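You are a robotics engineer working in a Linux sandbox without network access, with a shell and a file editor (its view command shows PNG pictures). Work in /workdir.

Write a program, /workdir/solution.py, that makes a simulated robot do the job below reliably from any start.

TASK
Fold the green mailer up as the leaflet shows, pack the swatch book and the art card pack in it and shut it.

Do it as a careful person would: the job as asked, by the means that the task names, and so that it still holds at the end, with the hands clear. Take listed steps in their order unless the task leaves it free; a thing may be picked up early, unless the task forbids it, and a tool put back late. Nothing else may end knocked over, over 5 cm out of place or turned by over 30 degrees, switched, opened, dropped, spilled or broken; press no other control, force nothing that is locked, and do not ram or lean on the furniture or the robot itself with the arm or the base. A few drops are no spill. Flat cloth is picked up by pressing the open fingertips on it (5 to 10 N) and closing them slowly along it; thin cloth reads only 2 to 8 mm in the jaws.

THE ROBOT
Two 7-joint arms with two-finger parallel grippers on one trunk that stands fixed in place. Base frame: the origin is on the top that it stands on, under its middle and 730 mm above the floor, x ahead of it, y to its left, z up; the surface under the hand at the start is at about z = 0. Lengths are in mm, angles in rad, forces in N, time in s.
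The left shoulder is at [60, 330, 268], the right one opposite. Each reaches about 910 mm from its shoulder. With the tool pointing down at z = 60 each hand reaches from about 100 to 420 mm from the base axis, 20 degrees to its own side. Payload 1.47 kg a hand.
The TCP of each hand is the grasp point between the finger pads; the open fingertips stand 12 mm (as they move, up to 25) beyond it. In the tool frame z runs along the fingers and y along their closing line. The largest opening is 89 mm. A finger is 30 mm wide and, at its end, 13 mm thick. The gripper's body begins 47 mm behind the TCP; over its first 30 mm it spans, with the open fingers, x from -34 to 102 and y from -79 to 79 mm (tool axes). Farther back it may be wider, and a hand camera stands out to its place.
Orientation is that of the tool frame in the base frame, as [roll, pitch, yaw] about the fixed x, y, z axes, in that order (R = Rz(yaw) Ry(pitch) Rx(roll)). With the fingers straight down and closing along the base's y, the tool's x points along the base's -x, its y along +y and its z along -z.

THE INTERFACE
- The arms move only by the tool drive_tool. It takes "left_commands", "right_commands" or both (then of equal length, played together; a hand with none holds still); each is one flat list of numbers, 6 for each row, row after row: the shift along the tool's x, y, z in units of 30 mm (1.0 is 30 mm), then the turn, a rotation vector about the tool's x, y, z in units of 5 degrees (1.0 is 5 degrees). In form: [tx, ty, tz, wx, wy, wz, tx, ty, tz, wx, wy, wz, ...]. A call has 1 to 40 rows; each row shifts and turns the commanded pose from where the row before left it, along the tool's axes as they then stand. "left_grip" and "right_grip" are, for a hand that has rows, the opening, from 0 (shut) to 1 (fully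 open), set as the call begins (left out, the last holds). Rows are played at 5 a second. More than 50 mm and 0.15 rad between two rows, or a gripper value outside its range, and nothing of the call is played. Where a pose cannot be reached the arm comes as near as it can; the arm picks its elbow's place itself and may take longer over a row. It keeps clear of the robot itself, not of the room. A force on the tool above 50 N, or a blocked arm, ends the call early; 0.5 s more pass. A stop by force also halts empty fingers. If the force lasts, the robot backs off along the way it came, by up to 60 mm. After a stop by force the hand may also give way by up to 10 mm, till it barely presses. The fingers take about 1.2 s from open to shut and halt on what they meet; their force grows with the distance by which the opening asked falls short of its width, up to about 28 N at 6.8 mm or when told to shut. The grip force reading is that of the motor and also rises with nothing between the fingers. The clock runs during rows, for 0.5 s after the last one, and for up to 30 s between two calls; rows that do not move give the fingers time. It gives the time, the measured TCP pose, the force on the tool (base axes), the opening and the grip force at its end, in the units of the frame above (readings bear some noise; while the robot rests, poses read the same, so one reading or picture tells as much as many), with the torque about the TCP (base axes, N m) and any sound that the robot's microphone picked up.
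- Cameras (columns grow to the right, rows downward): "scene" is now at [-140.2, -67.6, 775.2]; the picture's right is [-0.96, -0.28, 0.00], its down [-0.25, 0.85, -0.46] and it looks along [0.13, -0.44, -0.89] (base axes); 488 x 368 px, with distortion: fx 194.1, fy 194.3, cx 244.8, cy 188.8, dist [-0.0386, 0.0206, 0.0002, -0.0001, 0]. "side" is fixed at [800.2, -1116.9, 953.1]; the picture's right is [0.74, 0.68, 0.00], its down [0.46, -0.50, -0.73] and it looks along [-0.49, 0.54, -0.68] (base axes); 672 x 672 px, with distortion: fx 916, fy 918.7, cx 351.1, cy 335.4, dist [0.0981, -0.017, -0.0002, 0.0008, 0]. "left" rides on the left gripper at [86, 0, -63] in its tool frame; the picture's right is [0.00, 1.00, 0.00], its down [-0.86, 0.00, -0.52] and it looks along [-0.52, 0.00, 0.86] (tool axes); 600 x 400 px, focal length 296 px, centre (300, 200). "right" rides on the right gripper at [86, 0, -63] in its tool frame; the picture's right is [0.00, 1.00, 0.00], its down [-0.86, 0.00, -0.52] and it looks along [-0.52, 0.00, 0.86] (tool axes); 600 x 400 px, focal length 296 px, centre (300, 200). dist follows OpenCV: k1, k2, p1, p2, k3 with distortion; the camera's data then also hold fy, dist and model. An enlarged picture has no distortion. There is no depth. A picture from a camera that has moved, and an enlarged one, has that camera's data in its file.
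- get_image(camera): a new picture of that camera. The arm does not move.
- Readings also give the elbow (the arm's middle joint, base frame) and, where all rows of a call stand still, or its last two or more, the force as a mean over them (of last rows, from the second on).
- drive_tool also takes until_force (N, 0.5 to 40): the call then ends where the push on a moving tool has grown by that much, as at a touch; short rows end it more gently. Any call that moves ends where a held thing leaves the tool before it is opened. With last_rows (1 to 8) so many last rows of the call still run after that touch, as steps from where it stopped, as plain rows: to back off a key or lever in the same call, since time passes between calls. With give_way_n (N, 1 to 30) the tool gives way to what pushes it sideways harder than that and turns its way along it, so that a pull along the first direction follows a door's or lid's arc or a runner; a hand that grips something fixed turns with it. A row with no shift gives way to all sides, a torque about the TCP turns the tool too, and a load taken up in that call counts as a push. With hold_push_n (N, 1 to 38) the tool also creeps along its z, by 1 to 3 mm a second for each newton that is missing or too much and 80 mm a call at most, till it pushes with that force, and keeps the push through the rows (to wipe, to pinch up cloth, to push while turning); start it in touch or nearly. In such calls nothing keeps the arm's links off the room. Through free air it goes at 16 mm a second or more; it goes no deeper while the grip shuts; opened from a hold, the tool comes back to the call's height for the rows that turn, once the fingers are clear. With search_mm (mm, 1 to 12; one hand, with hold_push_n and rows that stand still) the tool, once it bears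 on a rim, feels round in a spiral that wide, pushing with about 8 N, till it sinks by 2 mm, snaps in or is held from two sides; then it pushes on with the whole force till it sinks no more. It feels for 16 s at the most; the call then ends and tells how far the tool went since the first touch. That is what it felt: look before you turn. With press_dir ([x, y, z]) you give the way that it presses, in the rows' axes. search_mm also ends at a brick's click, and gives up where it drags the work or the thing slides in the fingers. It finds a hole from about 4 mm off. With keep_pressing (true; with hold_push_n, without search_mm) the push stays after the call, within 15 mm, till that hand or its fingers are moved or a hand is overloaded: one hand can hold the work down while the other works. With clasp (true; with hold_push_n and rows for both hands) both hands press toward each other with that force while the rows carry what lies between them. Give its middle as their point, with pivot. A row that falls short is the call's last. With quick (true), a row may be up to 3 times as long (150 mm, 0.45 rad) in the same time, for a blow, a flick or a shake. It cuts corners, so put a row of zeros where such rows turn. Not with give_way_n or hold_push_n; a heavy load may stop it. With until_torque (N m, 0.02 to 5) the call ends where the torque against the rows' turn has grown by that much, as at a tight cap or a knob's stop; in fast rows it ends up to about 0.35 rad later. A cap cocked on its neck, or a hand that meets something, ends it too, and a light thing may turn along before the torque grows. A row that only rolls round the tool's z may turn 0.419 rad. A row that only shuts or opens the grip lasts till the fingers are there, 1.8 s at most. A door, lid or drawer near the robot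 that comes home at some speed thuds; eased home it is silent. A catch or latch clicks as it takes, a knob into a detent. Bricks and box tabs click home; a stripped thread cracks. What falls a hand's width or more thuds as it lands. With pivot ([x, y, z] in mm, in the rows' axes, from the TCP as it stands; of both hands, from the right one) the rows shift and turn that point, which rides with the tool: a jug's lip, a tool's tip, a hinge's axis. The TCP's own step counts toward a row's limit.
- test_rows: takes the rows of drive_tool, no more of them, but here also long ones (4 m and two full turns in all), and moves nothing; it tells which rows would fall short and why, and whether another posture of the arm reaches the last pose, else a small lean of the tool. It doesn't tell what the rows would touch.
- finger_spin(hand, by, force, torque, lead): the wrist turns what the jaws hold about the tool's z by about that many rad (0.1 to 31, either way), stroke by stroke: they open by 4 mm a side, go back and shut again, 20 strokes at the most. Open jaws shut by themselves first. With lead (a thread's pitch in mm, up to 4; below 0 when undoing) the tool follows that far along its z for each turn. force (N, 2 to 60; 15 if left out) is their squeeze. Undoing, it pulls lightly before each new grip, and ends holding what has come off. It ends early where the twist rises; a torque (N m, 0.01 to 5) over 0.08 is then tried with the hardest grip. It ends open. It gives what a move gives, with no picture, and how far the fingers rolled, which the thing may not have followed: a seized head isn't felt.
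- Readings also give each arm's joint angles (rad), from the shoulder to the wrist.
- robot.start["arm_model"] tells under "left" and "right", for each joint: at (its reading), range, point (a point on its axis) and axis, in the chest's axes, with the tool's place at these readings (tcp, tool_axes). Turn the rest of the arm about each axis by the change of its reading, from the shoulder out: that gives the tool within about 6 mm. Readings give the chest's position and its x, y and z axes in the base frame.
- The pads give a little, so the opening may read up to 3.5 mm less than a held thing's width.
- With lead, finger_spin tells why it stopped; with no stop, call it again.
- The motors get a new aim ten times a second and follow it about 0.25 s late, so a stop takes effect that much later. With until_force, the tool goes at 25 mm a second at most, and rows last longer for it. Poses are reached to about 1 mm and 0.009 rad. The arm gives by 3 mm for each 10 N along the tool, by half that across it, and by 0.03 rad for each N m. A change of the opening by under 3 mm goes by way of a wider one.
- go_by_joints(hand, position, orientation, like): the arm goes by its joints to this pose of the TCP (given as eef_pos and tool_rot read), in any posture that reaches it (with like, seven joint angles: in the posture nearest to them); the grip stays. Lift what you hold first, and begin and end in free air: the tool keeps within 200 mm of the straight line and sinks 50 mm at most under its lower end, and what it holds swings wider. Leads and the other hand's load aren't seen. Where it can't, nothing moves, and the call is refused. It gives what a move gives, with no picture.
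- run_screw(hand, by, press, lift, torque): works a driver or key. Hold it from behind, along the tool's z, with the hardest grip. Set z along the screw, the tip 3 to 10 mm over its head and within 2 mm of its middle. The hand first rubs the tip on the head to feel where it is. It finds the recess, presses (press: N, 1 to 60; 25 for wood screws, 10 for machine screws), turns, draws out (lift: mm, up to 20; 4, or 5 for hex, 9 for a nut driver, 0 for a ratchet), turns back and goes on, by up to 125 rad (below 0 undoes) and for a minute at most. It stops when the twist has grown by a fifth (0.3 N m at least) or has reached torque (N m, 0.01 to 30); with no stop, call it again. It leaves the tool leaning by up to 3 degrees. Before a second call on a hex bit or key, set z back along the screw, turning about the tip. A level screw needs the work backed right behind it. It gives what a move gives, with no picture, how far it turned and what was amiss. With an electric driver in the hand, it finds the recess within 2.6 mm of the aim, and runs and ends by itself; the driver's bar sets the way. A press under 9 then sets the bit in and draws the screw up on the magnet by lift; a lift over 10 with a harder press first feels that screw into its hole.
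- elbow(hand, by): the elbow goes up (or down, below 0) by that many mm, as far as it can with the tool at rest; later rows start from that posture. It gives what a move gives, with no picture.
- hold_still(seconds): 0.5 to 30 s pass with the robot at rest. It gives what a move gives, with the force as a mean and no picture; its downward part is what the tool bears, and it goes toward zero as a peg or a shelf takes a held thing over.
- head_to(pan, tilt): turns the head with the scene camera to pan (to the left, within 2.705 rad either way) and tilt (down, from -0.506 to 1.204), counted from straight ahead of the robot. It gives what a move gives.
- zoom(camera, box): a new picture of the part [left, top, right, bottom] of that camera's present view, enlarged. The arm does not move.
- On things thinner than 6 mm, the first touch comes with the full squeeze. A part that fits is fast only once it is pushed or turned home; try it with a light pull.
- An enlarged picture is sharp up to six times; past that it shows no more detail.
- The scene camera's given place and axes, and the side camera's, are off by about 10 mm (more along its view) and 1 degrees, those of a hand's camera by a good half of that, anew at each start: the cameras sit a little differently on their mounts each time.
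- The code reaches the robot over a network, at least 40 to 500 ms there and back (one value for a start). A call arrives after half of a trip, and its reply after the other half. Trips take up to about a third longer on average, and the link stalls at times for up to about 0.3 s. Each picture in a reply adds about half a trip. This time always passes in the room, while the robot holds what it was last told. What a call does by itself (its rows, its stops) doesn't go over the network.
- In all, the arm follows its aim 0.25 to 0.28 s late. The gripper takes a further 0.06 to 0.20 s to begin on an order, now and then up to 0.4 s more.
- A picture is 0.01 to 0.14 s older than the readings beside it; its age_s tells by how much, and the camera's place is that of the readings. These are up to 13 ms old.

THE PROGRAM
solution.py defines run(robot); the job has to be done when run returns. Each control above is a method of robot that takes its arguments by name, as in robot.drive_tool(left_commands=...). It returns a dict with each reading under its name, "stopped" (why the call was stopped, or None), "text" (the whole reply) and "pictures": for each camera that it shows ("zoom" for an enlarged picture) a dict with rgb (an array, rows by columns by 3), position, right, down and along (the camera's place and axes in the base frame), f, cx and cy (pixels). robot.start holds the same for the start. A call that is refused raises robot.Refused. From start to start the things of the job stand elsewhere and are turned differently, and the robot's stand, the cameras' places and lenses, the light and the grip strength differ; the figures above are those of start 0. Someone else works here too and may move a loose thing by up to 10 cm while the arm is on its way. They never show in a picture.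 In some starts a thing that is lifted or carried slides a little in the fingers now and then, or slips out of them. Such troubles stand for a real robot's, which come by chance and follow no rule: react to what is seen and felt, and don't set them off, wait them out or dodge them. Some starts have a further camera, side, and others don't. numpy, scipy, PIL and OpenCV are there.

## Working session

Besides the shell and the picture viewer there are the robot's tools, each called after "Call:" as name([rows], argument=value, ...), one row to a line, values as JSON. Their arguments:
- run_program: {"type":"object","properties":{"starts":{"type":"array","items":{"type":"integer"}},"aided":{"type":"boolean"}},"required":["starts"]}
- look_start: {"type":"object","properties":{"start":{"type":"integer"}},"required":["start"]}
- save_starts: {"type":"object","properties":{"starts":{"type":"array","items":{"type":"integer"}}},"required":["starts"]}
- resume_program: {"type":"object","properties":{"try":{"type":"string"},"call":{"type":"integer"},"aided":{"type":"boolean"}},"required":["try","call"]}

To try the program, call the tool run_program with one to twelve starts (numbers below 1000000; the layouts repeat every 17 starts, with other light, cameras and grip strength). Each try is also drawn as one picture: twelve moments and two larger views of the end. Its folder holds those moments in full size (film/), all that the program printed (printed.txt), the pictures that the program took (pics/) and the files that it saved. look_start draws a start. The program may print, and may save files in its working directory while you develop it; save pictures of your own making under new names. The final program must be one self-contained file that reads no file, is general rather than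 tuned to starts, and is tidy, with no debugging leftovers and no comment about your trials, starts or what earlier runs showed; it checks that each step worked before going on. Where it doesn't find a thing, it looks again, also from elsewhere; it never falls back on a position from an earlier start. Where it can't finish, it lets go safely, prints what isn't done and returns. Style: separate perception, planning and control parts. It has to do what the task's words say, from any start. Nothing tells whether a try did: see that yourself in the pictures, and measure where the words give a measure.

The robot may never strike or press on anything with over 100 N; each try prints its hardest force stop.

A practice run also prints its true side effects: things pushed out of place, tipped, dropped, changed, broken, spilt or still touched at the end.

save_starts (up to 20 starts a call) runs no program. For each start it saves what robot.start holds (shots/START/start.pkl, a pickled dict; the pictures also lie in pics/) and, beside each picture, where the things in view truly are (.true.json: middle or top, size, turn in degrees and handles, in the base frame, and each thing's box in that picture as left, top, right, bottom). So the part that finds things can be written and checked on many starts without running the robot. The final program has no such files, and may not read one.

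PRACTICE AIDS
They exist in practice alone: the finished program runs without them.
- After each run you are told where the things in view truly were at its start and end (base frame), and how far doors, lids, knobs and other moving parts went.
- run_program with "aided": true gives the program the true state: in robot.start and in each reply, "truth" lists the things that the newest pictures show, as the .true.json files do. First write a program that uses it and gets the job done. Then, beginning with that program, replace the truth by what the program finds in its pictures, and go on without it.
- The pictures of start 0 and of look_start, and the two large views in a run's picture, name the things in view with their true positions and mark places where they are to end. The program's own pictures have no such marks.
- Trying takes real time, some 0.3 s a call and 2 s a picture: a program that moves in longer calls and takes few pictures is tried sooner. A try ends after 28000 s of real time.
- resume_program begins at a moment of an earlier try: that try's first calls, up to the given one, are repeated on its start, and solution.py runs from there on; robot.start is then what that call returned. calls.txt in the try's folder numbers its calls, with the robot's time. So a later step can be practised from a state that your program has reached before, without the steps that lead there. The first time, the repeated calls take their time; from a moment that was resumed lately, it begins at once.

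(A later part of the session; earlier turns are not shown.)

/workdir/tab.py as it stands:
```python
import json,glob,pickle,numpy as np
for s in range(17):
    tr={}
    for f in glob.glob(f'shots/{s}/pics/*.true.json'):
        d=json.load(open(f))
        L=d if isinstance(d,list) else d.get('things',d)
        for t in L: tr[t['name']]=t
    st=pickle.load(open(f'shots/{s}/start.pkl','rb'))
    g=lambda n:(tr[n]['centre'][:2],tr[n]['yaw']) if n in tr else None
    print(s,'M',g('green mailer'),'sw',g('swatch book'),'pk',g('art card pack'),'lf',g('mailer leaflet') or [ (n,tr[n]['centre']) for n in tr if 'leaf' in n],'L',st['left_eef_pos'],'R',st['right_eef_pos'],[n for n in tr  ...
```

```bash
cd /workdir; cat src/40_body.py src/42_sight.py src/44_hands.py
```

```text
# ======================================================================================
# Control: the robot's body
# ======================================================================================

HEAD_TILT = 1.1


class Body:
    """The robot's controls in terms of poses, and its cameras in terms of views."""

    def __init__(self, robot):
        self.robot, self.reading = robot, robot.start
        self.aim = {arm: self.tool(arm) for arm in ARM_NAME}
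        self.seats = Seats()
        self.last_look, self.head_pan = {}, None
        self.clicks = 0

    def call(self, control, **arguments):
        try:
            reply = getattr(self.robot, control)(**arguments)
        except self.robot.Refused as refusal:
            raise Trouble(f"{control} was refused: {refusal}") from None
        if "left_eef_pos" in reply:
            self.reading = reply
        self.clicks += sum(line.count("click") for line in reply["text"].splitlines() if line.startswith("heard"))
        return reply

    def read(self, arm, name):
        return np.array(self.reading[f"{ARM_NAME[arm]}_{name}"], float)

    def tool(self, arm):
        return pose(Rotation.from_euler("xyz", self.read(arm, "tool_rot")).as_matrix(), self.read(arm, "eef_pos"))

    def joints(self, arm):
        return self.read(arm, "joint angles")

    def force(self, arm):
        return self.read(arm, "ft_force")

    def opening(self, arm):
        return float(np.clip(self.read(arm, "width"), 0, FULL_OPENING))

    def rows(self, poses):
        steps = [difference(a, b) for a, b in zip(poses, poses[1:])]
        return [float(n) for a, (shift, spin) in zip(poses, steps)
                for n in (*(shift @ a[:3, :3] / 30), *(np.degrees(spin) / 5))]

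    def move(self, arm, way, step=30, opening=None, rest=0, loaded=False, **options):
        """Drives along a way, then rests for some rows. Tells whether a touch that was asked for ended it.

        A pose out of reach is passed over. A load that leaves the fingers ends the move if `loaded`."""
        way = [way] if isinstance(way, np.ndarray) else list(way)
        name = ARM_NAME[arm]
        if opening is not None:
            options[f"{name}_grip"] = float(np.clip(opening / FULL_OPENING, 0, 1))
        ahead = subdivided([self.aim[arm]] + way, step, 0.12)[1:] + way[-1:] * rest
        for _ in range(6 + len(ahead) // 40):
            part, ahead = ahead[:40], ahead[40:]
            reply = self.call("drive_tool", **{f"{name}_commands": self.rows([self.aim[arm]] + part)}, **options)
            stopped = reply["stopped"] or ""
            if stopped or "short" in reply["text"]:
                done = self.resume_from_stop(arm, part, bool(stopped))
                if "as was asked" in stopped:
                    return True
                if stopped and (loaded or "left the tool" not in stopped):
                    raise Trouble(stopped)
                ahead = part[done + (not stopped):] + ahead
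                if ahead:
                    ahead[:1] = subdivided([self.aim[arm], ahead[0]], step, 0.12)[1:]
                elif apart(self.aim[arm], way[-1]) > 10:
                    raise Trouble(f"the {name} hand fell short")
            else:
                self.aim[arm] = part[-1]
            if not ahead:
                return False
        raise Trouble(f"the {name} hand was stopped again and again")

    def resume_from_stop(self, arm, part, both):
        """After a stop the commanded pose is the measured one. Tells which row had been reached."""
        for each in ARM_NAME if both else [arm]:
            self.aim[each] = self.tool(each)
        return int(np.argmin([apart(self.aim[arm], row) for row in part]))

    def shift(self, arm, by, **options):
        return self.move(arm, moved(self.aim[arm], by), **options)

    def touch(self, arm, by, force):
        return self.shift(arm, by, step=3, until_force=force)

    def grip(self, arm, opening):
        rest = 2 + int(abs(self.opening(arm) - opening) / 14)
        self.move(arm, self.aim[arm], opening=opening, rest=rest)

    def swing(self, arm, target, joints):
        """Goes to a pose by the joints. Tells whether the arm found a way."""
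        try:
            reply = self.call("go_by_joints", hand=ARM_NAME[arm], position=target[:3, 3].tolist(), like=joints.tolist(),
                              orientation=Rotation.from_matrix(target[:3, :3]).as_euler("xyz").tolist())
        except Trouble:
            return False
        self.aim[arm] = self.tool(arm) if reply["stopped"] else target
        if reply["stopped"]:
            raise Trouble(reply["stopped"])
        return True

    def balls(self, arm):
        return all_balls(arm, self.joints(arm), self.opening(arm))

    def view(self, camera, picture):
        centres, radii, blocks = [], [], []
        for arm in ARM_NAME:
            arm_centres, arm_radii = arm_balls(arm, self.joints(arm)[None])
            shown = len(arm_radii) - 6 * (camera == ARM_NAME[arm])
            centres += list(arm_centres[0, :shown])
            radii += list(arm_radii[:shown])
            blocks += [apply(self.tool(arm), block_corners(block + np.tile([-2, 2], 3)))
                       for block in hand_blocks(self.opening(arm))]
        for a, b, radius in MAST + [column(1), column(-1)]:
            line = np.linspace(a, b, int(1.5 * norm(b - a) / radius) + 2)
            centres += list(line)
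            radii += [radius] * len(line)
        return View(camera, picture, self.seats, (centres, radii), blocks)

    def carrier(self, camera):
        """The pose of what a camera rides on, the head aside."""
        return next((self.tool(arm) for arm, name in ARM_NAME.items() if name == camera), np.eye(4))

    def look(self, camera):
        view = self.view(camera, self.call("get_image", camera=camera)["pictures"][camera])
        self.last_look[camera] = view, self.carrier(camera)
        return view

    def turn_head(self, pan):
        if pan != self.head_pan:
            self.call("head_to", pan=pan, tilt=HEAD_TILT)
            self.head_pan = pan
            self.last_look.pop("scene", None)

    def zoom(self, camera, point, radius):
        """An enlarged picture of the space round a point."""
        if camera not in self.last_look:
            self.look(camera)
        whole, carrier = self.last_look[camera]
        point = apply(carrier @ inv(self.carrier(camera)), point)
        size = np.array(whole.shape[::-1])
        half = np.minimum(size / size[1] * whole.focal * radius / max(whole.local(point)[2], 1), size / 2)
        middle = np.clip(whole.project(point), half, size - half)
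        box = [int(n) for n in (*(middle - half), *(middle + half))]
        return self.view(camera, self.call("zoom", camera=camera, box=box)["pictures"]["zoom"])


# ======================================================================================
# Control: looking
# ======================================================================================

NOWHERE = np.array([[-9e3, 0, 0]])


class Sight:
    """Takes the pictures and keeps what is known of the mailer and the things."""

    def __init__(self, body):
        self.body = body
        self.mailer, self.items, self.packed = None, {}, {}
        self.changed = set()

    def item_points(self, but=None):
        return np.vstack([NOWHERE] + [apply(frame, ITEM_POINTS) for name, frame in self.items.items() if name != but])

    def obstacles(self, but=None):
        """Points on all that lies on the table."""
        return np.vstack([self.item_points(but), self.mailer.points() if self.mailer else NOWHERE])

    def expect(self, folds, frame=None):
        self.mailer = Mailer(self.mailer.frame if frame is None else frame, {**self.mailer.folds, **folds})
        self.changed |= set(folds)

    def mailer_views(self):
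        """Enlarged pictures of the mailer from the head and from the hands that wait above it."""
        body, points = self.body, self.mailer.points()
        middle = (points.min(0) + points.max(0)) / 2
        radius = norm(points - middle, axis=1).max()
        body.turn_head(0.0 if abs(middle[1]) < 230 else 0.9 * np.sign(middle[1]))
        cameras = [name for arm, name in ARM_NAME.items() if body.tool(arm)[2, 3] > 300]
        return [body.zoom(camera, middle, 0.9 * radius + 25) for camera in ["scene"] + cameras]


# ======================================================================================
# Control: the hands
# ======================================================================================

class Hands:
    """Takes the hands to their work and back, and presses and holds with them."""

    def __init__(self, body, obstacles):
        self.body, self.obstacles = body, obstacles
        self.holder, self.grip, self.place, self.wall = None, None, None, None

    def room(self, arm, way):
        """There is room to the side where the arm stands already or where its work lies."""
        centres, radii = self.body.balls(arm)
        farthest = max(abs(tool[1, 3]) for tool in way)
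        width = max(465, (np.abs(centres[:, 1]) + radii).max() + 15, farthest + 150 if farthest > 370 else 0)
        joints = stand_back(-arm)[-1][1] if self.is_crossing(arm, way) else self.body.joints(-arm)
        other_centres, other_radii = all_balls(-arm, joints, self.body.opening(-arm))
        other_radii[0] += SHOULDER_BERTH
        return Room(other_centres, other_radii, self.obstacles(), width, self.body.opening(arm))

    def is_crossing(self, arm, way):
        """Whether the other arm is perched and will have to stand back for this way."""
        return min(arm * tool[1, 3] for tool in way) < -90 and self.is_at(-arm, perch(-arm))

    def transfer(self, arm, way, barred=()):
        height = max(130, way[0][2, 3] + 15) if len(way) > 1 else 0
        return plan_transfer(arm, self.body.joints(arm), self.body.aim[arm], way, self.room(arm, way), height, barred)

    def quality(self, arm, way, to_beat):
        """The margin on a way and, unless that is too small already, on getting there."""
        margin = min(way_quality(arm, way, self.room(arm, way)), AMPLE)
        return min(margin, self.transfer(arm, way).margin + 12) if margin > max(to_beat, -30) else margin

    def best_way(self, options):
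        """Of options that begin with arm and way, the first that leaves enough room, or else the roomiest."""
        best = (-np.inf, None)
        for rank, option in enumerate(options):
            quality = self.quality(*option[:2], best[0] + 3)
            if quality > best[0] + 3:
                best = (quality, option)
            if best[0] > AMPLE - 12 - 0.1 * rank:
                break
        if best[0] < -10:
            raise Trouble("neither hand has room")
        return best[1]

    def enter(self, arm, way, opening=None):
        """Goes to the first pose of a way, in a posture that suits the whole of it."""
        body, barred = self.body, []
        if self.is_at(arm, stand_back(arm)[-1][0]):
            body.swing(arm, *stand_back(arm)[0])
        for _ in range(5):
            if self.is_crossing(arm, way) or barred and self.is_at(-arm, perch(-arm)):
                for stage in stand_back(-arm):
                    body.swing(-arm, *stage)
            transfer = self.transfer(arm, way, barred)
            if transfer.margin < 0 and len(way) > 1 and not self.is_at(arm, perch(arm)):
                self.perch(arm)
            elif transfer.margin < -28:
                break
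            elif self.make_transfer(arm, transfer, opening):
                return
            else:
                barred.append(transfer.entry[0])
        raise Trouble(f"the {ARM_NAME[arm]} arm has no clear way")

    def make_transfer(self, arm, transfer, opening):
        """Tells whether the arm found its way."""
        if transfer.exit:
            self.body.move(arm, transfer.exit)
        if not self.body.swing(arm, transfer.entry[0], transfer.joints):
            return False
        if opening is not None or apart(transfer.entry[0], transfer.entry[-1]) > 1:
            self.body.move(arm, transfer.entry[1:], opening=opening)
        return True

    def is_at(self, arm, tool):
        return apart(self.body.aim[arm], tool) < 10

    def perch(self, arm):
        if not self.is_at(arm, perch(arm)):
            self.enter(arm, [perch(arm)])

    def play(self, arm, strokes):
        for stroke in strokes:
            self.body.move(arm, stroke.way, stroke.step, stroke.opening, stroke.rest)

    def work(self, arm, strokes):
        self.enter(arm, whole_way(strokes), strokes[0].opening)
        self.play(arm, strokes)

    def land(self, arm, tool, force=3, depth=10):
        """Lowers shut fingers onto what should be at a pose. Tells whether they met something."""
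        self.body.move(arm, moved(tool, 12 * Z), opening=0, rest=2 + int(self.body.opening(arm) / 14))
        return self.body.touch(arm, -(12 + depth) * Z, force)

    def press(self, arm, tool, force):
        """Presses down at a pose without pulling sideways."""
        body = self.body
        if not self.land(arm, tool, 5):
            raise Trouble("there was nothing to press on")
        inward = unit((shoulder(arm) - tool[:3, 3]) * [1, 1, 0])
        body.shift(arm, force * (0.08 * inward - 0.16 * Z), step=4)
        for _ in range(8):
            felt = body.force(arm)
            if felt[2] > 0.85 * force:
                return
            body.shift(arm, [*(0.25 * felt[:2]), -np.clip(0.16 * (force - felt[2]), 1, 2.2)], step=4)
        raise Trouble("what was to be pressed gave way")

    def bear_down(self, arm, force, rounds):
        """Goes down in short steps till the push has reached a force."""
        for _ in range(rounds):
            missing = force - self.body.force(arm)[2]
            if missing < 1:
                return
            self.body.shift(arm, -np.clip(missing / 3.5, 1.5, 4) * Z, step=2)

    def lift_off(self, arm, height=80):
        self.body.move(arm, lifted_off(arm, self.body.tool(arm), height), 20)

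    def withdraw(self, arm):
        """Lets go of what the fingers may pinch and backs out along them."""
        body = self.body
        if arm == self.holder:
            self.holder = None
        if body.opening(arm) > 1.5:
            body.grip(arm, max(44, body.opening(arm) + 10))
        tool = body.tool(arm)
        with suppress(Trouble):
            body.move(arm, [raised(backed(tool, 30), tool[2, 3]), drawn_out(arm, raised(backed(tool, 75), 100), 270)], 12)

    def take_wall(self, arm, mailer, grip, stations):
        """Grips the front wall, in a posture from which the arm can carry the mailer to these places."""
        grip, wall = mirrored(grip, -arm), np.clip(mailer.folds["front"] + 9, 75, 88)
        tool = held(mailer.frame, wall, grip)
        way = over_wall(tool, mailer.frame)[::-1] + [tool]
        self.enter(arm, way + stations, 50)
        self.body.move(arm, way, opening=50)
        self.holder, self.grip, self.place, self.wall = arm, grip, mailer.frame, wall
        self.body.grip(arm, 0)
        self.check_hold()

    def check_hold(self):
        if not CARD / 2 < self.body.opening(self.holder) < 3 * CARD:
            raise Trouble("the front wall is not between the fingers")

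    def learn_hold(self, frame):
        """Takes over where the held mailer is seen to be, as it may have slid in the fingers."""
        self.check_hold()
        self.place, self.grip = frame, inv(held(frame, self.wall, np.eye(4))) @ self.body.aim[self.holder]

    def carry(self, frame, wall=88):
        self.body.move(self.holder, held(frame, wall, self.grip), 15)
        self.place, self.wall = frame, wall
        self.check_hold()

    def leave_wall(self):
        arm, self.holder = self.holder, None
        self.body.grip(arm, 44)
        self.body.move(arm, over_wall(self.body.aim[arm], self.place))
```

```bash
cd /workdir; cat src/50_steps.py dv/aided.py
```

```text
# ======================================================================================
# Control: the steps of the job
# ======================================================================================

class Packer:
    """Each step starts from what is seen, ends with the free hands on their perches, and looks at its result."""

    def __init__(self, robot):
        self.body = Body(robot)
        self.sight = Sight(self.body)
        self.hands = Hands(self.body, self.sight.obstacles)
        self.side, self.spoilt = 1, []

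    @property
    def mailer(self):
        return self.sight.mailer

    def lay(self, strokes, side):
        return laid_out(strokes, self.mailer.frame, side)

    def at(self, tool, side):
        return self.mailer.frame @ mirrored(tool, side)

    def review(self, folds=None, frame=None, drift=6):
        """Perches the free hands and looks, with these folds and this place expected."""
        self.sight.expect(folds or {}, frame)
        for arm in sorted(ARM_NAME, key=lambda arm: arm * self.body.tool(arm)[1, 3]):
            if arm != self.hands.holder:
                self.hands.perch(arm)
        self.sight.observe(drift)
        if self.hands.holder:
            self.hands.learn_hold(self.mailer.frame)

    def recover(self):
        """After trouble: frees both hands and looks at how things stand."""
        body, hands = self.body, self.hands
        for arm in sorted(ARM_NAME, key=lambda arm: arm == hands.holder):
            if ITEM_SIZE[1] - 6 < body.opening(arm) < ITEM_SIZE[1] + 4 and body.read(arm, "finger_force") > 5:
                with suppress(Trouble):
                    body.touch(arm, (20 - body.tool(arm)[2, 3]) * Z, 4)
            if body.tool(arm)[2, 3] < 280:
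                hands.withdraw(arm)
        if self.mailer:
            self.review(drift=40)

    def demand(self, fold, low, high=180):
        if not low <= self.mailer.folds[fold] <= high:
            raise Trouble(f"the {fold} panel stands at {self.mailer.folds[fold]:.0f} degrees")

    # ---- making room -----------------------------------------------------------------

    def survey(self):
        for arm in sorted(ARM_NAME, key=lambda arm: abs(self.body.tool(arm)[1, 3])):
            self.hands.perch(arm)
        self.sight.survey()

    def make_room(self):
        self.side, moves = plan_parking(self.mailer, self.sight.items)
        for name, spot in moves:
            self.carry_item(name, [spot, spot @ flat_pose(0, 0, 180)], into_box=False)

    def centre_blank(self):
        for _ in range(25):
            if is_at_station(self.mailer):
                return
            arm, way, frame = self.hands.best_way(drag_options(self.mailer.frame, self.sight.item_points()))
            self.hands.enter(arm, way, 0)
            if self.hands.land(arm, way[1]):
                self.body.shift(arm, -2 * Z)
                self.body.shift(arm, (way[2] - way[1])[:3, 3], step=12)
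            self.hands.lift_off(arm)
            self.review(frame=frame, drift=40)
        raise Trouble("the blank does not follow the fingers")

    # ---- the long walls --------------------------------------------------------------

    def raise_front_wall(self):
        hands, body = self.hands, self.body
        side = arm = 1 if self.mailer.yaw > 90 else -1
        seat, spot = self.at(at_front_edge(7), side), self.at(BASE_PRESS, side)
        hands.enter(-arm, [moved(spot, 60 * Z), spot] + lifted_off(-arm, spot), 0)
        hands.enter(arm, [moved(seat, 70 * Z), seat] + whole_way(self.lay(front_lift(), side)), 0)
        hands.land(arm, seat, 2, depth=2)
        level = (body.tool(arm)[2, 3] - seat[2, 3]) * Z
        hands.press(-arm, spot, 32)
        inward = self.mailer.frame[:3, 1]
        for gap in (-3, -6, -9, -12):
            body.move(arm, moved(self.at(at_front_edge(gap), side), level), 3)
            if -body.force(arm) @ inward > 4:
                break
        else:
            raise Trouble("the finger did not meet the edge of the front wall")
        felt = (body.tool(arm) - self.at(at_front_edge(0), side))[:3, 3] @ inward * inward
        hands.play(arm, laid_out(front_lift(), moved(self.mailer.frame, level + felt), side))
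        hands.lift_off(-arm)
        self.review({"front": 76})
        self.demand("front", 62)

    def crease_back_wall(self):
        hands, side = self.hands, self.side
        goal = station(*SWING_STATION, side)
        hands.take_wall(-side, self.mailer, SWING_GRIP, whole_way(laid_out(base_swing(SWING_GRIP), goal, side)))
        hands.carry(goal, 90)
        self.review({"front": 90}, goal)
        spot = self.at(BACK_PRESS, side)
        up, halfway, down = self.lay(base_swing(mirrored(hands.grip, side)), side)
        hands.enter(side, [moved(spot, 60 * Z), spot] + whole_way(self.lay(off_back_wall(), side)), 0)
        hands.press(side, spot, 20)
        hands.play(-side, [up, halfway])
        hands.play(side, self.lay(off_back_wall(), side))
        hands.play(-side, [down])
        hands.leave_wall()
        self.review({"front": 43, "back": 31}, hands.place @ flat_pose(0, 16, 0), drift=10)
        self.demand("back", 18)

    def stand_walls(self):
        hands, side = self.hands, self.side
        spot = self.at(FLAP_PRESS, side)
        hands.enter(-side, low_approach(-side, spot), 0)
        self.body.move(-side, low_approach(-side, spot)[:3])
        hands.press(-side, spot, 28)
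        if self.mailer.folds["back"] < 76:
            easy, hard, out = (self.lay(part, side) for part in back_push(self.mailer.folds))
            hands.enter(side, whole_way(easy + hard + out), 0)
            hands.play(side, easy)
            for tool in whole_way(hard):
                self.body.move(side, tool, 4)
                if self.body.force(side)[2] > 33:
                    break
            hands.play(side, out)
            self.sight.expect({"back": 85})
        hands.work(side, self.lay(front_push(self.mailer.folds["front"]), side))
        self.body.move(-side, low_approach(-side, spot)[2::-1])
        self.review({"front": 76}, drift=10)
        self.demand("back", 73)
        self.demand("front", 66)

    # ---- the sides -------------------------------------------------------------------

    def hold_at(self, place, side, wall=88):
        """Has the hand opposite to a side hold the mailer at a station."""
        hands, goal = self.hands, station(*place, side)
        if hands.holder == side:
            self.put_down(MAIN_STATION, side)
        if hands.holder is None:
            rolling = station(*SIDE_STATION, side)
            ahead = [held(frame, angle, mirrored(HOLDING_GRIP, side)) for frame, angle in (
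                (goal, wall), (goal, 80), (rolling, 88), (tipped(rolling, side, True), 88), (rolling, 88),
                (station(*MAIN_STATION, side), 88))]
            hands.take_wall(-side, self.mailer, HOLDING_GRIP, ahead)
        elif apart(hands.place, goal) < 6 and hands.wall == wall:
            return
        hands.carry(goal, wall)
        self.review({"front": wall}, goal)

    def put_down(self, place, side):
        goal = station(*place, side)
        self.hands.carry(goal, 87)
        self.hands.leave_wall()
        self.review({"front": 84}, goal)

    def is_locked(self, side):
        return self.mailer.folds[sided("outer", side)] > 75

    def fold_ears(self, side):
        hands, first = self.hands, not self.is_locked(-side)
        back_ear, front_ear = sided("back ear", side), sided("front ear", side)
        self.hold_at(EAR_STATION, side, 104 if first else 86)
        wall = 80 if first else 84
        back, front = self.lay(back_ear_push(), side), self.lay(front_ear_push(wall), side)
        hands.enter(side, whole_way(back + front), 0)
        hands.play(side, back)
        hands.carry(hands.place, wall)
        hands.play(side, front)
        hands.carry(hands.place, 88)
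        self.review({"front": 88, back_ear: 89, front_ear: 89})
        self.demand(back_ear, 72)
        self.demand(front_ear, 72)

    def raise_flap(self, side):
        hands = self.hands
        self.hold_at(SIDE_STATION, side)
        beside, under, lift = (self.lay(part, side) for part in flap_lift())
        place = hands.place
        hands.enter(side, whole_way(beside + under + lift), 0)
        hands.play(side, beside)
        hands.carry(tipped(place, side, not self.is_locked(-side)))
        hands.play(side, under)
        hands.carry(place)
        hands.play(side, lift)
        self.review({sided("outer", side): 40})
        self.demand(sided("outer", side), 22)

    def roll_side(self, side):
        hands, clicks = self.hands, self.body.clicks
        self.hold_at(SIDE_STATION, side)
        as_left = {sided(name, 1): self.mailer.folds[sided(name, side)] for name in SIDE_PANELS}
        strokes = self.lay(([] if self.is_locked(-side) else back_nudge()) + side_roll(as_left), side)
        rim = self.at(RIM_PRESS, side)
        hands.enter(side, whole_way(strokes) + [rim], strokes[0].opening)
        hands.play(side, strokes)
        hands.land(side, rim)
        hands.bear_down(side, 28, 5)
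        self.body.move(side, moved(rim, 60 * Z))
        locked = self.body.clicks >= clicks + 2
        self.review({sided(name, side): a for name, a in zip(SIDE_PANELS, (90, 88, 92) if locked else (48, 33, 68))})
        self.demand(sided("outer", side), 78)
        if not locked:
            raise Trouble("the tabs did not click into their slots")

    # ---- the things ------------------------------------------------------------------

    def pick_up(self, name, grasp, later):
        """Looks at the thing again on the way down, and closes the fingers on it."""
        body, sight, arm = self.body, self.sight, grasp.arm
        self.hands.enter(arm, low_approach(arm, grasp.pick(sight.items[name])) + later, PICK_OPENING)
        for stage in (slice(1, 3), slice(2, 4)):
            sight.look_at_item(name, arm)
            body.move(arm, low_approach(arm, grasp.pick(sight.items[name]))[stage], opening=PICK_OPENING)
        body.grip(arm, 0)
        if abs(body.opening(arm) - ITEM_SIZE[1]) > 6:
            raise Trouble(f"the fingers did not close on the {name}")

    def set_down(self, arm, tool, play):
        """Lowers the held thing till it stands, and opens the fingers by `play`."""
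        self.body.move(arm, [raised(tool, self.body.aim[arm][2, 3]), moved(tool, 8 * Z)], 12, loaded=True)
        self.body.touch(arm, -12 * Z, 4)
        self.body.grip(arm, ITEM_SIZE[1] + play)

    def carry_item(self, name, goals, into_box):
        body, sight = self.body, self.sight
        grasp, goal = plan_carrying(sight.items[name], goals, into_box, sight.obstacles(name),
                                    self.hands.quality, self.spoilt)
        arm, put = grasp.arm, goal @ grasp.holding()
        self.spoilt.append(grasp)
        self.pick_up(name, grasp, carrying_way(grasp.pick(sight.items[name]), put, into_box)
                     + [put] + way_off(arm, put, into_box))
        try:
            body.move(arm, carrying_way(body.aim[arm], put, into_box), 20, loaded=True)
            put = goal @ sight.look_at_held(name, arm, grasp.holding())
            self.set_down(arm, put, 5 if into_box else 14)
        finally:
            under = body.tool(arm) @ inv(grasp.holding())
            sight.items[name] = flat_pose(*under[:2, 3], bearing(under[:3, 0]))
        body.move(arm, way_off(arm, put, into_box))
        sight.look_at_item(name, arm)
        self.hands.perch(arm)
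        self.spoilt.clear()

    def pack(self, name, side):
        if self.hands.holder:
            self.put_down(MAIN_STATION, side)
        self.carry_item(name, [place_in_box(self.mailer.frame, side)], into_box=True)
        self.sight.packed[name] = inv(self.mailer.frame) @ self.sight.items.pop(name)
        self.review()

    # ---- the lid ---------------------------------------------------------------------

    def fold_tuck(self, side):
        self.hold_at(LID_STATION, side, 87)
        self.hands.work(side, self.lay(tuck_roll(self.mailer.folds), side))
        self.review({"tuck": 63})
        self.demand("tuck", 50)

    def fold_wing(self, side):
        self.hold_at(LID_STATION, side, 87)
        self.hands.work(side, self.lay(wing_fold(self.mailer.folds, 18), side))
        self.review({sided("wing", side): 91})
        self.demand(sided("wing", side), 84)

    def shut_lid(self, side):
        if self.hands.holder:
            self.put_down(SHUT_STATION, side)
        self.hands.work(side, self.lay(lid_shutting(self.mailer.folds), side))
        self.review({"back": 90, "lid": 82, "tuck": 90}, drift=15)
        self.demand("lid", 74)

    def press_lid(self, side):
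        spot = self.at(LID_PRESS, side)
        self.hands.enter(side, [moved(spot, 60 * Z), spot] + lifted_off(side, spot), 0)
        self.body.move(side, moved(spot, 30 * Z))
        self.body.touch(side, -40 * Z, 5)
        self.hands.bear_down(side, 25, 10)
        self.body.call("hold_still", seconds=5)
        self.body.shift(side, 14 * Z, step=0.7)
        self.hands.lift_off(side, 60)
        self.review({"lid": 88})
        self.demand("lid", 85)

    def steps(self):
        yield "find the mailer and the things", self.survey
        yield "put the things aside", self.make_room
        yield "bring the blank before the robot", self.centre_blank
        yield "raise the front wall", self.raise_front_wall
        yield "crease the back wall", self.crease_back_wall
        yield "stand the long walls up", self.stand_walls
        side = self.side
        for each in (side, -side):
            yield f"fold the {ARM_NAME[each]} ears in", partial(self.fold_ears, each)
            yield f"raise the {ARM_NAME[each]} side flap", partial(self.raise_flap, each)
            yield f"roll the {ARM_NAME[each]} side in", partial(self.roll_side, each)
        for name, each in zip(ITEMS, (1, -1)):
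            yield f"pack the {name}", partial(self.pack, name, each)
        yield "fold the tuck flap", partial(self.fold_tuck, side)
        for each in (side, -side):
            yield f"fold the {ARM_NAME[each]} wing", partial(self.fold_wing, each)
        yield "shut the lid", partial(self.shut_lid, side)
        yield "press the lid home", partial(self.press_lid, side)


import pickle, time, base64
TN={'front wall':'front','back wall':'back','lid':'lid','tuck flap':'tuck'}
for _a,_n in(('right','left'),('left','right')):
    TN.update({_a+' front ear':'front ear '+_n,_a+' back ear':'back ear '+_n,_a+' lid wing':'wing '+_n,_a+' outer wall':'outer '+_n,_a+' wall top':'top '+_n,_a+' inner wall':'inner '+_n})
def true_frame(tr):
    m=tr['green mailer']; a0=np.radians(m['yaw']); A=[(0,0)];B=[m['centre'][:2]]
    for n,l in {'front wall':(0,-54),'back wall':(0,54),'left outer wall':(-88.3,0),'right outer wall':(88.3,0)}.items():
        if n in tr: A.append(l);B.append(tr[n]['pivot'][:2])
    for s,n in((-1,'left'),(1,'right')):
        if all(abs(tr.get(n+k,{'now':9})['now'])<3 for k in(' outer wall',' wall top',' inner wall')):
            A+=[(s*186.05,0),(s*156.1,0),(s*149.3,0)];B+=[tr[n+' inner wall']['centre'][:2],tr[n+' inner wall']['pivot'][:2],tr[n+' wall top']['pivot'][:2]]
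    A=np.array(A,float);B=np.array(B,float); a,bb=A-A.mean(0),B-B.mean(0); k=2500
    th=np.degrees(np.arctan2((a[:,0]*bb[:,1]-a[:,1]*bb[:,0]).sum()+k*np.sin(a0),(a*bb).sum()+k*np.cos(a0)))
    return flat_pose(*(B.mean(0)-turn(Z,th)[:2,:2]@A.mean(0)),th)
def short(n): return ''.join(w[0] for w in n.split()) if ' ' in n else n[:2]
def show(m): return f"({m.centre[0]:.0f},{m.centre[1]:.0f},{m.yaw:.0f}) "+' '.join(f"{short(n)}{a:.0f}" for n,a in m.folds.items() if abs(a)>2)
class Rec:
    """wraps the robot: counts calls, keeps truth and pictures"""
    def __init__(s,robot):
        s.r=robot; s.start=robot.start; s.Refused=robot.Refused; s.n=0; s.truth={}; s.fresh={}; s.V=[]; s.log=[]; s.hard=0; s.step=''; s.T={}
    def __getattr__(s,name):
        def f(**kw):
            s.n+=1; t0=time.time(); rep=getattr(s.r,name)(**kw); s.T[name]=s.T.get(name,0)+time.time()-t0
            if rep.get('pictures') and 'truth' in rep:
                t=rep['truth']; t=t['things'] if isinstance(t,dict) else t
                t={x['name'].replace('green mailer ',''):x for x in t}; s.truth.update(t); s.fresh.update(t)
            if name in('drive_tool','go_by_joints'):
                s.hard=max(s.hard,*(norm(rep[a+'_ft_force']) for a in('left','right')))
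                a='left' if 'left_commands' in kw or kw.get('hand')=='left' else 'right'
                s.log.append(f"{s.n} {s.step[:14]} {name[:5]} {a[0]} p{np.round(rep[a+'_eef_pos']).astype(int).tolist()} w{rep[a+'_width']:.0f} F{np.round(rep['left_ft_force']).astype(int).tolist()}{np.round(rep['right_ft_force']).astype(int).tolist()} {(rep['stopped'] or '')[:60]} {' '.join(l for l in rep['text'].splitlines() if l.startswith('heard') or 'short' in l)[:150]}")
            return rep
        return f
def recording(robot):
    R=Rec(robot); p=Packer(R); b=p.body; raw=b.view; R.events=[]
    def view(camera,picture):
        pic=dict(picture); pic['rgb']=cv2.imencode('.png',np.asarray(pic['rgb'],np.uint8))[1]
        R.V.append(dict(camera=camera,picture=pic,reading={k:v for k,v in b.reading.items() if k not in('pictures','text','truth')},call=R.n)); return raw(camera,picture)
    b.view=view
    def event(kind,first,**kw):
        sg=p.sight
        R.events.append(dict(kind=kind,step=R.step,views=list(range(first,len(R.V))),truth=dict(R.truth),fresh=list(R.fresh),holder=p.hands.holder,call=R.n,
            guess=sg.mailer and (sg.mailer.frame,dict(sg.mailer.folds)),changed=set(sg.changed),items=dict(sg.items),packed=dict(sg.packed),mounts={k:v.copy() for k,v in b.mounts.items()},**kw)); R.fresh={}
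    R.event=event
    return R,p
def true_item(t): return flat_pose(*t['centre'][:2],t['yaw'])
def true_mailer(tr): return Mailer(true_frame(tr),{TN[n]:t['now'] for n,t in tr.items() if n in TN})
def aid(R,p):
    sg,b=p.sight,p.body
    def take(fresh):
        tm=true_mailer({n:R.truth[n] for n in fresh if n in R.truth} if 'green mailer' in fresh else R.truth)
        sg.mailer=Mailer(tm.frame,{**(sg.mailer.folds if sg.mailer else dict.fromkeys(FOLDS,0.)),**tm.folds}); sg.changed=set()
    def survey():
        k=len(R.V)
        for pan,y in((0.9,480),(-0.9,-480),(0.0,0)): b.turn_head(pan); b.zoom('scene',np.array([160.,y,0]),330)
        for c in('left','right'): b.look(c)
        for arm in(1,-1):
            if all(n in R.truth for n in ITEMS): break
            p.hands.enter(-arm,[looking_poses((310,-300*arm,340),(150,-570*arm,0))[1]]); b.look(ARM_NAME[-arm]); p.hands.perch(-arm)
        fresh=list(R.fresh); R.event('survey',k); take(fresh); sg.items={n:true_item(R.truth[n]) for n in ITEMS}
    def observe(drift):
        k=len(R.V); sg.mailer_views(); fresh=list(R.fresh); R.event('observe',k,drift=drift); take(fresh)
    def look_at_item(name,arm):
        k=len(R.V); b.look(ARM_NAME[arm]); fresh=list(R.fresh); R.event('item',k,name=name,arm=arm)
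        if name in fresh:
            f=true_item(R.truth[name]); old=sg.items[name]
            sg.items[name]=f if f[:3,0]@old[:3,0]>0 else f@flat_pose(0,0,180)
    def look_at_held(name,arm,holding):
        k=len(R.V); b.look(ARM_NAME[arm]); R.event('held',k,name=name,arm=arm,holding=holding); return holding
    sg.survey,sg.observe,sg.look_at_item,sg.look_at_held=survey,observe,look_at_item,look_at_held
def get_state(p):
    sg,h,b=p.sight,p.hands,p.body
    return dict(m=sg.mailer and (sg.mailer.frame,sg.mailer.folds),items=sg.items,packed=sg.packed,side=p.side,h=(h.holder,h.grip,h.place),aim=b.aim,mounts=b.mounts,pan=b.head_pan,
        extra={k:v for k,v in vars(sg).items() if k not in('body','mailer','items','packed') and not callable(v)})
def set_state(p,s):
    sg,h,b=p.sight,p.hands,p.body
    sg.mailer=s['m'] and Mailer(*s['m']); sg.items,sg.packed,p.side=s['items'],s['packed'],s['side']; h.holder,h.grip,h.place=s['h']; b.mounts.update(s['mounts']); b.head_pan=s['pan']; vars(sg).update(s['extra'])
    for a in(1,-1):
        if norm((b.aim[a]-s['aim'][a])[:3,3])<4: b.aim[a]=s['aim'][a]
TRACE=('roll',); RESUME=None; TRIES=2; AID=True; STOP='zz'
def run(robot):
    R,p=recording(robot); t0=time.time(); states={}; first=0
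    if AID: aid(R,p)
    play=p.hands.play
    def traced(arm,strokes):
        for k,s in enumerate(strokes):
            play(arm,[s])
            if any(t in R.step for t in TRACE) and (k%2==1 or k<4):
                R.fresh={}
                for c in('scene','left','right'): R.get_image(camera=c)
                R.log.append('   true '+' '.join(f"{short(TN[n])}{t['now']:.0f}" for n,t in R.fresh.items() if n in TN and abs(t['now'])>2))
    p.hands.play=traced
    if RESUME: first,R.n,st=pickle.loads(base64.b64decode(RESUME)); set_state(p,st)
    try:
        for k,(name,f) in enumerate(p.steps()):
            if k<first: continue
            states[k]=pickle.dumps((k,R.n,get_state(p))); R.step=name
            for attempt in range(TRIES):
                R.hard=0; n0=R.n; err=''
                try:
                    if attempt: p.recover()
                    f()
                except Trouble as e: err='TROUBLE '+str(e)[:90]
                R.log.append(f"== {k} @{n0} {name[:22]} F{R.hard:.0f} {show(p.mailer) if p.mailer else ''} {err}")
                if not err: break
                print(k,err); k0=len(R.V)
                for c in('scene','left','right'): p.body.zoom(c,p.mailer.centre+30*Z,220)
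                R.event('fail',k0)
                if R.truth: R.log.append('== true '+show(true_mailer(R.truth)))
            if err or name.startswith(STOP): break
        else: print('DONE',show(p.mailer))
    finally:
        pickle.dump(dict(V=R.V,events=R.events,states=states),open('rec.pkl','wb')); open('log.txt','w').write('\n'.join(R.log)+'\n'); print(f'{time.time()-t0:.0f}s {R.n} calls',{k:round(v) for k,v in R.T.items()})
```

```bash
cd /workdir; cat dv/tools.py dv/t_fit.py dv/t_cal.py dv/v_fit.py dv/sub.py dv/res.py lg; ls runs | tail -12; ls runs/076_start6; python3 tab.py
```

```text
import sys, glob, pickle, json, time
sys.path.insert(0,'/workdir')
from PIL import Image
def build(upto='99'):
    g={}
    import types
    m=types.ModuleType('S'); sys.modules['S']=m
    src=''.join(open(f).read() for f in sorted(glob.glob('/workdir/src/*.py')) if f.split('/')[-1][:2]<=upto)
    open('/tmp/S.py','w').write(src)
    exec(compile(src,'/tmp/S.py','exec'),m.__dict__)
    import numpy as np; np.set_printoptions(precision=2,suppress=True,linewidth=200)
    m.BARE_ROOM=m.Room(np.array([-900*m.Z]),np.ones(1),np.array([-900*m.Z]),465,0)
    return m
def start(k): return pickle.load(open(f'/workdir/shots/{k}/start.pkl','rb'))
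def sheet(ims,cols,w=None,out='/workdir/v/m.png'):
    import numpy as np, cv2
    if w: ims=[cv2.resize(i,(w,int(i.shape[0]*w/i.shape[1])),interpolation=cv2.INTER_AREA if w<i.shape[1] else cv2.INTER_CUBIC) for i in ims]
    ims=[np.dstack([i]*3) if i.ndim==2 else i for i in ims]
    H=max(i.shape[0] for i in ims); W=max(i.shape[1] for i in ims); R=-(-len(ims)//cols)
    S=np.zeros((R*H,cols*W,3),np.uint8)
    for k,i in enumerate(ims): S[k//cols*H:k//cols*H+i.shape[0],k%cols*W:k%cols*W+i.shape[1]]=i
    Image.fromarray(S).save(out)
class Fake:
    def __init__(s,r): s.start=r
def views(S,f):
    out=[]; b=None
    for v in pickle.load(open(f,'rb')):
        b=b or S.Body(Fake(v['reading'])); b.reading=v['reading']; out.append(b.view(v['camera'],v['picture']))
    return out
def draw(S,v,m=None,mask=True):
    import numpy as np, cv2
    im=v.rgb.astype(np.uint8).copy()
    if mask:
        for M,col in(((v.robot_depth<1e4),(255,0,255)),(v.green>S.GREEN,(255,255,0))):
            cv2.drawContours(im,cv2.findContours(M.astype(np.uint8),cv2.RETR_LIST,cv2.CHAIN_APPROX_NONE)[0],-1,col,1)
    if m is not None:
        for n,F in zip(S.PANELS,m.frames()):
            cv2.polylines(im,[np.round(v.project(S.PANELS[n].outline@F[:3,:2].T+F[:3,3]+1.5*F[:3,2])*16).astype(np.int32)],True,(255,0,0),1,cv2.LINE_AA,4)
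    return im
def truth0(k):
    T={}
    for f in glob.glob(f'/workdir/shots/{k%17}/pics/*.true.json'):
        d=json.load(open(f))
        for t in (d if isinstance(d,list) else d.get('things',d)): T[t['name']]=t
    return T
def surveys(): return sorted(glob.glob('/workdir/runs/06[78]_*/views.pkl'))
def num(f): return int(f.split('_start')[1].split('/')[0])
def terms(S,arm,q,room):
    import numpy as np
    _,tcp,_,P=S.kinematics(arm,q); c,r=S.arm_balls(arm,q); a,s,u=(P[:,3]*[1,arm,1]).T
    return dict(quad=2*(np.hypot(np.maximum(c[...,0]+60,0),np.maximum(465-abs(c[...,1]),0))-r).min(1),ez=u-380,lim=300*np.minimum(q-S.JOINT_LOW,S.JOINT_HIGH-q).min(1)-12,q6=200*q[:,5],
      mast=S.capsule_gap(c,r,S.MAST),col=S.capsule_gap(c[:,-10:],r[-10:],[S.column(-arm)]),stand=2*S.stand_gap(c,r,room),q4=300*(3.06-q[:,3]),own=1.5*((np.linalg.norm(c[:,:2,None]-c[:,None,18:],axis=3)-r[:2,None]-r[18:]).min((1,2))-44),other=2*S.ball_gap(c[:,:-2],r[:-2],room.other_centres,room.other_radii)-26)
def hterms(S,way,room):
    import numpy as np
    P=np.array(S.subdivided(way,30,0.2)); c,r=S.hand_balls(P[:,:3,:3],P[:,:3,3],room.opening)
    return {k:round(v.min()) for k,v in dict(mast=S.capsule_gap(c,r,S.MAST+[S.column(1),S.column(-1)]),stand=S.stand_gap(c,r,room),floor=(c[...,2]-r).min(1)-25,things=S.ball_gap(c,r,room.things,0),other=S.ball_gap(c,r,room.other_centres,room.other_radii)).items() if v.min()<30}
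def explain(S,arm,joints,tool,way,room,height,barred):
    import numpy as np
    print('  from',tool[:3,3].round(),'to',way[0][:3,3].round(),way[0][:3,2].round(1),'x',way[0][:3,0].round(1))
    for e in S.side_ways(arm,way[0],height)[:3]:
        e=e[::-1]; E=S.postures(arm,e[0])
        if not len(E): print('  no posture'); continue
        m=S.way_margin(arm,E,e+way,room)[0]; k=m.argmax(); Q,miss=S.track(arm,E[k:k+1],e+way); t=terms(S,arm,Q[:,0],room)
        print('  own',round(m[k]),{a:(round(v.min()),int(v.argmin())) for a,v in t.items() if v.min()<30},len(Q),'hand',hterms(S,e,room),'swing',round(S.swing_margin(arm,joints,E[k:k+1],room)[0]))
def rec(run):
    import glob
    return pickle.load(open(glob.glob(f'/workdir/runs/{run}/rec.pkl')[0],'rb'))
def rviews(S,R,idx,seats=None):
    import cv2
    out=[]; b=None
    for i in idx:
        v=R['V'][i]; b=b or S.Body(Fake(v['reading'])); b.reading=v['reading']
        if seats is not None: b.seats=seats
        out.append(b.view(v['camera'],{**v['picture'],'rgb':cv2.imdecode(v['picture']['rgb'],1)}))
    return out
def devns(S):
    src=open('/workdir/dv/aided.py').read(); exec(src[:src.index('class Rec:')],S.__dict__)
    S.true_item=lambda t:S.flat_pose(*t['centre'][:2],t['yaw'])
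    S.true_mailer=lambda tr:S.Mailer(S.true_frame(tr),{**dict.fromkeys(S.FOLDS,0.),**{S.TN[n]:t['now'] for n,t in tr.items() if n in S.TN}})
    return S
def etruth(S,e):
    tr={n:e['truth'][n] for n in e['fresh']}
    if 'green mailer' not in tr: return None,{}
    return S.true_frame(tr),{S.TN[n]:t['now'] for n,t in tr.items() if n in S.TN}
def marks(S,v,m):
    import numpy as np, cv2
    im=v.rgb.astype(np.uint8).copy(); F=m.frames(); e,l=S.expected_marks(v,F,S.silhouette(v,F))
    im=cv2.resize(im,None,fx=2,fy=2,interpolation=cv2.INTER_CUBIC)
    for M,c in((e,(255,0,0)),(l,(0,200,255))):
        for p in M.pixels: cv2.circle(im,tuple(np.round((p*2+.5)*16).astype(int)),16,c,-1,cv2.LINE_AA,4)
    return im
def sviews(S,f,seats):
    out=[]; b=None
    for v in pickle.load(open(f,'rb')):
        b=b or S.Body(Fake(v['reading'])); b.reading=v['reading']; b.seats=seats; out.append(b.view(v['camera'],v['picture']))
    return out
def calibrated(S,f,idx=(1,3,5,6,7,8,9)):
    seats=S.Seats(); V=sviews(S,f,seats); V=[V[i] for i in idx]; m,q=S.find_blank(V)
    fit=S.MailerFit(V,m,[15,15,5]+[.01]*16); fit.refine((24,16,12,8,6,4,3,3),True); return V,fit.mailer
def rseats(S,R):
    seats=S.Seats(); e=R['events'][0]; V=rviews(S,R,e['views'],seats); F=S.true_frame({n:e['truth'][n] for n in e['fresh']})
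    S.MailerFit(V,S.Mailer(F),[.3,.3,.2]+[.01]*16).refine((24,16,12,8,6,4,3,3),True)
    for e in [e for e in R['events'] if e['kind']=='observe' and e['step'].startswith('bring')][-2:]:
        F,_=etruth(S,e); S.MailerFit(rviews(S,R,e['views'],seats),S.Mailer(F),[.3,.3,.2]+[.01]*16).refine((12,8,6,4,3,3),True)
    return seats
import sys,os; sys.path.insert(0,'/workdir/dv')
from tools import *
import numpy as np
S=devns(build('59')); exec(os.environ.get('SET',''),S.__dict__)
def one(run):
    R=rec(run); seats=rseats(S,R); out=[]
    E=[e for e in R['events'] if e['kind']=='observe' and not e['step'].startswith('bring')]
    last=dict.fromkeys(S.FOLDS,0.)
    for e in E:
        F,T=etruth(S,e)
        if F is None: continue
        g=S.Mailer(e['guess'][0],{**last,**{n:e['guess'][1][n] for n in e['changed']}}); t0=time.time(); V=rviews(S,R,e['views'],seats)
        covers=[S.apply(g.frame@f,S.ITEM_POINTS) for f in e['packed'].values()]
        d=e['drift']; ch=set(e['changed'])|({'back ear left','back ear right','lid'} if e['step'].startswith('stand') else set())
        doubt=[d,d,d/2]+[25 if d>30 else 15 if n in ch else 3 for n in S.FOLDS]
        fit=S.MailerFit(V,g,doubt,covers)
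        if d>6: fit.slide(d/2)
        for k in range(1+(d>30)):
            for n in S.FOLDS:
                if n in ch or d>30: fit.scan(n)
            fit.refine()
        m=fit.mailer; dp=S.inv(F)@m.frame; last=m.folds
        errs=' '.join(f"{S.short(n)}{T[n]:.0f}{m.folds[n]-T[n]:+.0f}" for i,n in enumerate(S.FOLDS) if n in T and abs(m.folds[n]-T[n])>(3 if n in('back','lid') else 5))
        if errs or np.abs(dp[:2,3]).max()>1.5 or fit.support<.8: out.append(f"{run} {R['events'].index(e):2} {e['step'][:14]:14} d{d} s{fit.support:.2f} {dp[0,3]:4.1f} {dp[1,3]:4.1f} {S.bearing(dp[:3,0]):4.1f} {errs} {time.time()-t0:.0f}s")
    return out
if __name__=='__main__':
    from multiprocessing import Pool
    with Pool(2) as P:
        for o in P.map(one,sys.argv[1:],1): print('\n'.join(o))
import sys; sys.path.insert(0,'/workdir/dv')
from tools import *
import numpy as np, cv2
S=devns(build('59'))
def sviews(f,seats):
    out=[]; b=None
    for v in pickle.load(open(f,'rb')):
        b=b or S.Body(Fake(v['reading'])); b.reading=v['reading']; b.seats=seats; out.append(b.view(v['camera'],v['picture']))
    return out
def one(f):
    seats=S.Seats(); V=sviews(f,seats); T=truth0(num(f))['green mailer']; F=S.flat_pose(*T['centre'][:2],T['yaw'])
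    V=[V[i] for i in (1,3,5,6,7,8,9)]
    m,q=S.find_blank(V); d0=S.inv(F)@m.frame
    fit=S.MailerFit(V,m,[15,15,5]+[.01]*16); fit.refine((24,16,12,8,6,4,3,3),True); d=S.inv(F)@fit.mailer.frame; s1=seats.values.copy(); sup=fit.support; sp=fit.spread[:3]
    seats.__init__(); [v.refresh() for v in V]
    fit=S.MailerFit(V,S.Mailer(F),[.3,.3,.3]+[.01]*16); fit.refine((24,16,12,8,6,4,3,3),True)
    return f"{num(f)} q{q:.2f} {d0[:2,3].round()} {S.bearing(d0[:3,0]):.0f} -> {d[:2,3].round(1)} {S.bearing(d[:3,0]):.1f} ~{sp.round(1)} s{sup:.2f} {fit.support:.2f} {seats.values.round(1)}",seats.values
if __name__=='__main__':
    from multiprocessing import Pool
    with Pool(2) as P:
        o=P.map(one,surveys()); print('\n'.join(a for a,b in o)); A=np.array([b for a,b in o]); print(A.mean(0),'\n',A.std(0))
"""python3 dv/v_fit.py RUN true|fit events..."""
import sys; sys.path.insert(0,'/workdir/dv')
from tools import *
import numpy as np
S=devns(build('59'))
run=sys.argv[1]; R=rec(run); seats=S.Seats()
seats=rseats(S,R); E=[]
for e in [e for e in E if e['step'].startswith('bring')][-2:]:
    F,_=etruth(S,e); fit=S.MailerFit(rviews(S,R,e['views'],seats),S.Mailer(F),[.3,.3,.1]+[.01]*16); fit.refine((24,16,12,8,6,4,3,3),True)
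ims=[]
for i in sys.argv[3:]:
    e=R['events'][int(i)]; F,T=etruth(S,e); V=rviews(S,R,e['views'],seats); g=S.Mailer(*e['guess']); m=S.Mailer(F,{**g.folds,**T})
    print(i,S.show(m))
    if sys.argv[2]=='fit':
        fit=S.MailerFit(V,m,[3,3,2]+[5]*16); fit.refine(); m=fit.mailer; print(' ',S.show(m))
    for v in V[:2]:
        im=marks(S,v,m); P=v.project(m.points())*2; c=((P.min(0)+P.max(0))/2).astype(int); x0=np.clip(c[0]-330,0,im.shape[1]-660); y0=np.clip(c[1]-260,0,im.shape[0]-520)
        ims.append(im[y0:y0+520,x0:x0+660])
sheet(ims,2,660)
def sub(f,*pairs):
    f='/workdir/'+f; s=open(f).read()
    for a,b in pairs:
        assert s.count(a)==1,(s.count(a),a)
        s=s.replace(a,b)
    open(f,'w').write(s)
"""python3 dv/res.py RUN STEP [extra files] -> builds solution.py that resumes at that step; prints call number"""
import sys,pickle,base64,os,glob
d=glob.glob(f'/workdir/runs/{sys.argv[1]}*')[0]; s=pickle.load(open(d+'/rec.pkl','rb'))['states'][int(sys.argv[2])]
open('/tmp/res.py','w').write(f"RESUME={base64.b64encode(s)!r}\n"+os.environ.get('SET','')+'\n')
os.system('cd /workdir; sh mk dv/aided.py /tmp/res.py '+' '.join(sys.argv[3:])); print(d,'call',pickle.loads(s)[1])
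for d in $(ls -d runs/$1*); do echo $d; grep "^==" $d/log.txt | cut -c4-${2:-200}; done
074_start6
075_start0
075_start4
075_start5
075_start6
076_start0
076_start15
076_start5
076_start6
076_start7
077_start6
078_start6
calls.txt
film
film.png
log.txt
pics
printed.txt
rec.pkl
solution.py
0 M ([239.0, -383.0], 114.0) sw ([101.0, -643.0], -60.0) pk ([17.0, -121.0], 112.0) lf ([-201.0, -443.0], 88.0) L [460.0, -52.0, 254.7] R [68.2, -730.4, 234.6] []
1 M ([318.0, -295.0], 88.0) sw ([184.0, -553.0], 160.0) pk ([190.0, 22.0], 139.0) lf ([-138.0, -410.0], 88.0) L [513.6, -5.2, 238.7] R [68.2, -730.3, 298.6] []
2 M ([247.0, -350.0], 86.0) sw ([134.0, -732.0], 7.0) pk ([139.0, -112.0], 8.0) lf [] L [460.2, -48.4, 212.6] R [68.1, -730.3, 269.9] []
3 M ([265.0, -272.0], 84.0) sw ([247.0, -612.0], -96.0) pk ([94.0, -49.0], 80.0) lf [] L [459.4, -56.2, 212.4] R [68.3, -730.3, 342.6] []
4 M ([75.0, -149.0], -166.0) sw ([200.0, -546.0], 40.0) pk ([144.0, 44.0], 12.0) lf [] L [462.1, -27.9, 285.9] R [68.3, -730.6, 273.2] []
5 M ([178.0, 62.0], 126.0) sw ([309.0, 343.0], -54.0) pk ([288.0, -306.0], -143.0) lf ([491.0, 12.0], -97.0) L [407.8, 219.0, 254.8] R [451.9, -99.8, 238.6] []
6 M ([265.0, -9.0], 92.0) sw ([246.0, -392.0], 88.0) pk ([262.0, 266.0], 38.0) lf [] L [384.9, 71.6, 289.4] R [391.5, -246.6, 329.9] []
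7 M ([214.0, -49.0], 119.0) sw ([284.0, -487.0], -60.0) pk ([18.0, 129.0], 39.0) lf [('pan tray leaflet', [-206.0, -840.0, 393.0])] L [462.1, -24.4, 335.2] R [70.4, -730.4, 232.8] ['pan tray leaflet']
8 M ([272.0, -361.0], 93.0) sw ([200.0, -623.0], 134.0) pk ([161.0, -152.0], -102.0) lf [] L [462.5, -20.4, 301.0] R [68.2, -730.3, 258.9] []
9 M ([256.0, -192.0], 78.0) sw ([104.0, -594.0], 49.0) pk ([38.0, 115.0], 46.0) lf [('pan tray leaflet', [-206.0, -940.0, 393.0]), ('easel leaflet', [-206.0, -940.0, 83.0])] L [459.7, -55.5, 257.0] R [68.4, -730.3, 271.8] ['pan tray leaflet', 'easel leaflet']
10 M ([250.0, -441.0], 83.0) sw ([116.0, -681.0], -51.0) pk ([86.0, -160.0], -85.0) lf [] L [462.1, -25.5, 290.3] R [68.2, -730.4, 304.2] []
11 M ([183.0, -136.0], 67.0) sw ([235.0, -498.0], -14.0) pk ([239.0, 204.0], -97.0) lf [] L [455.3, -83.5, 305.8] R [68.3, -730.5, 342.3] []
12 M ([204.0, -270.0], 84.0) sw ([77.0, -607.0], -6.0) pk ([120.0, 33.0], -43.0) lf [] L [456.3, -75.2, 275.6] R [68.3, -730.3, 282.5] []
13 M ([199.0, -258.0], 102.0) sw ([13.0, -612.0], -118.0) pk ([287.0, -50.0], -37.0) lf [] L [386.3, -64.3, 281.1] R [367.2, -520.7, 310.0] []
14 M ([238.0, -333.0], 89.0) sw ([101.0, -591.0], -56.0) pk ([282.0, 37.0], -168.0) lf [('easel leaflet', [-156.0, -990.0, 83.0])] L [462.8, -7.2, 299.5] R [68.3, -730.2, 305.1] ['easel leaflet']
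15 M ([228.0, 437.0], 77.0) sw ([38.0, 677.0], -161.0) pk ([88.0, 101.0], 91.0) lf [] L [68.4, 730.4, 341.0] R [459.7, 54.0, 259.2] []
16 M ([227.0, -238.0], 111.0) sw ([32.0, -529.0], 84.0) pk ([230.0, 24.0], -138.0) lf [] L [461.9, -27.8, 290.0] R [68.2, -730.4, 271.3] []
```

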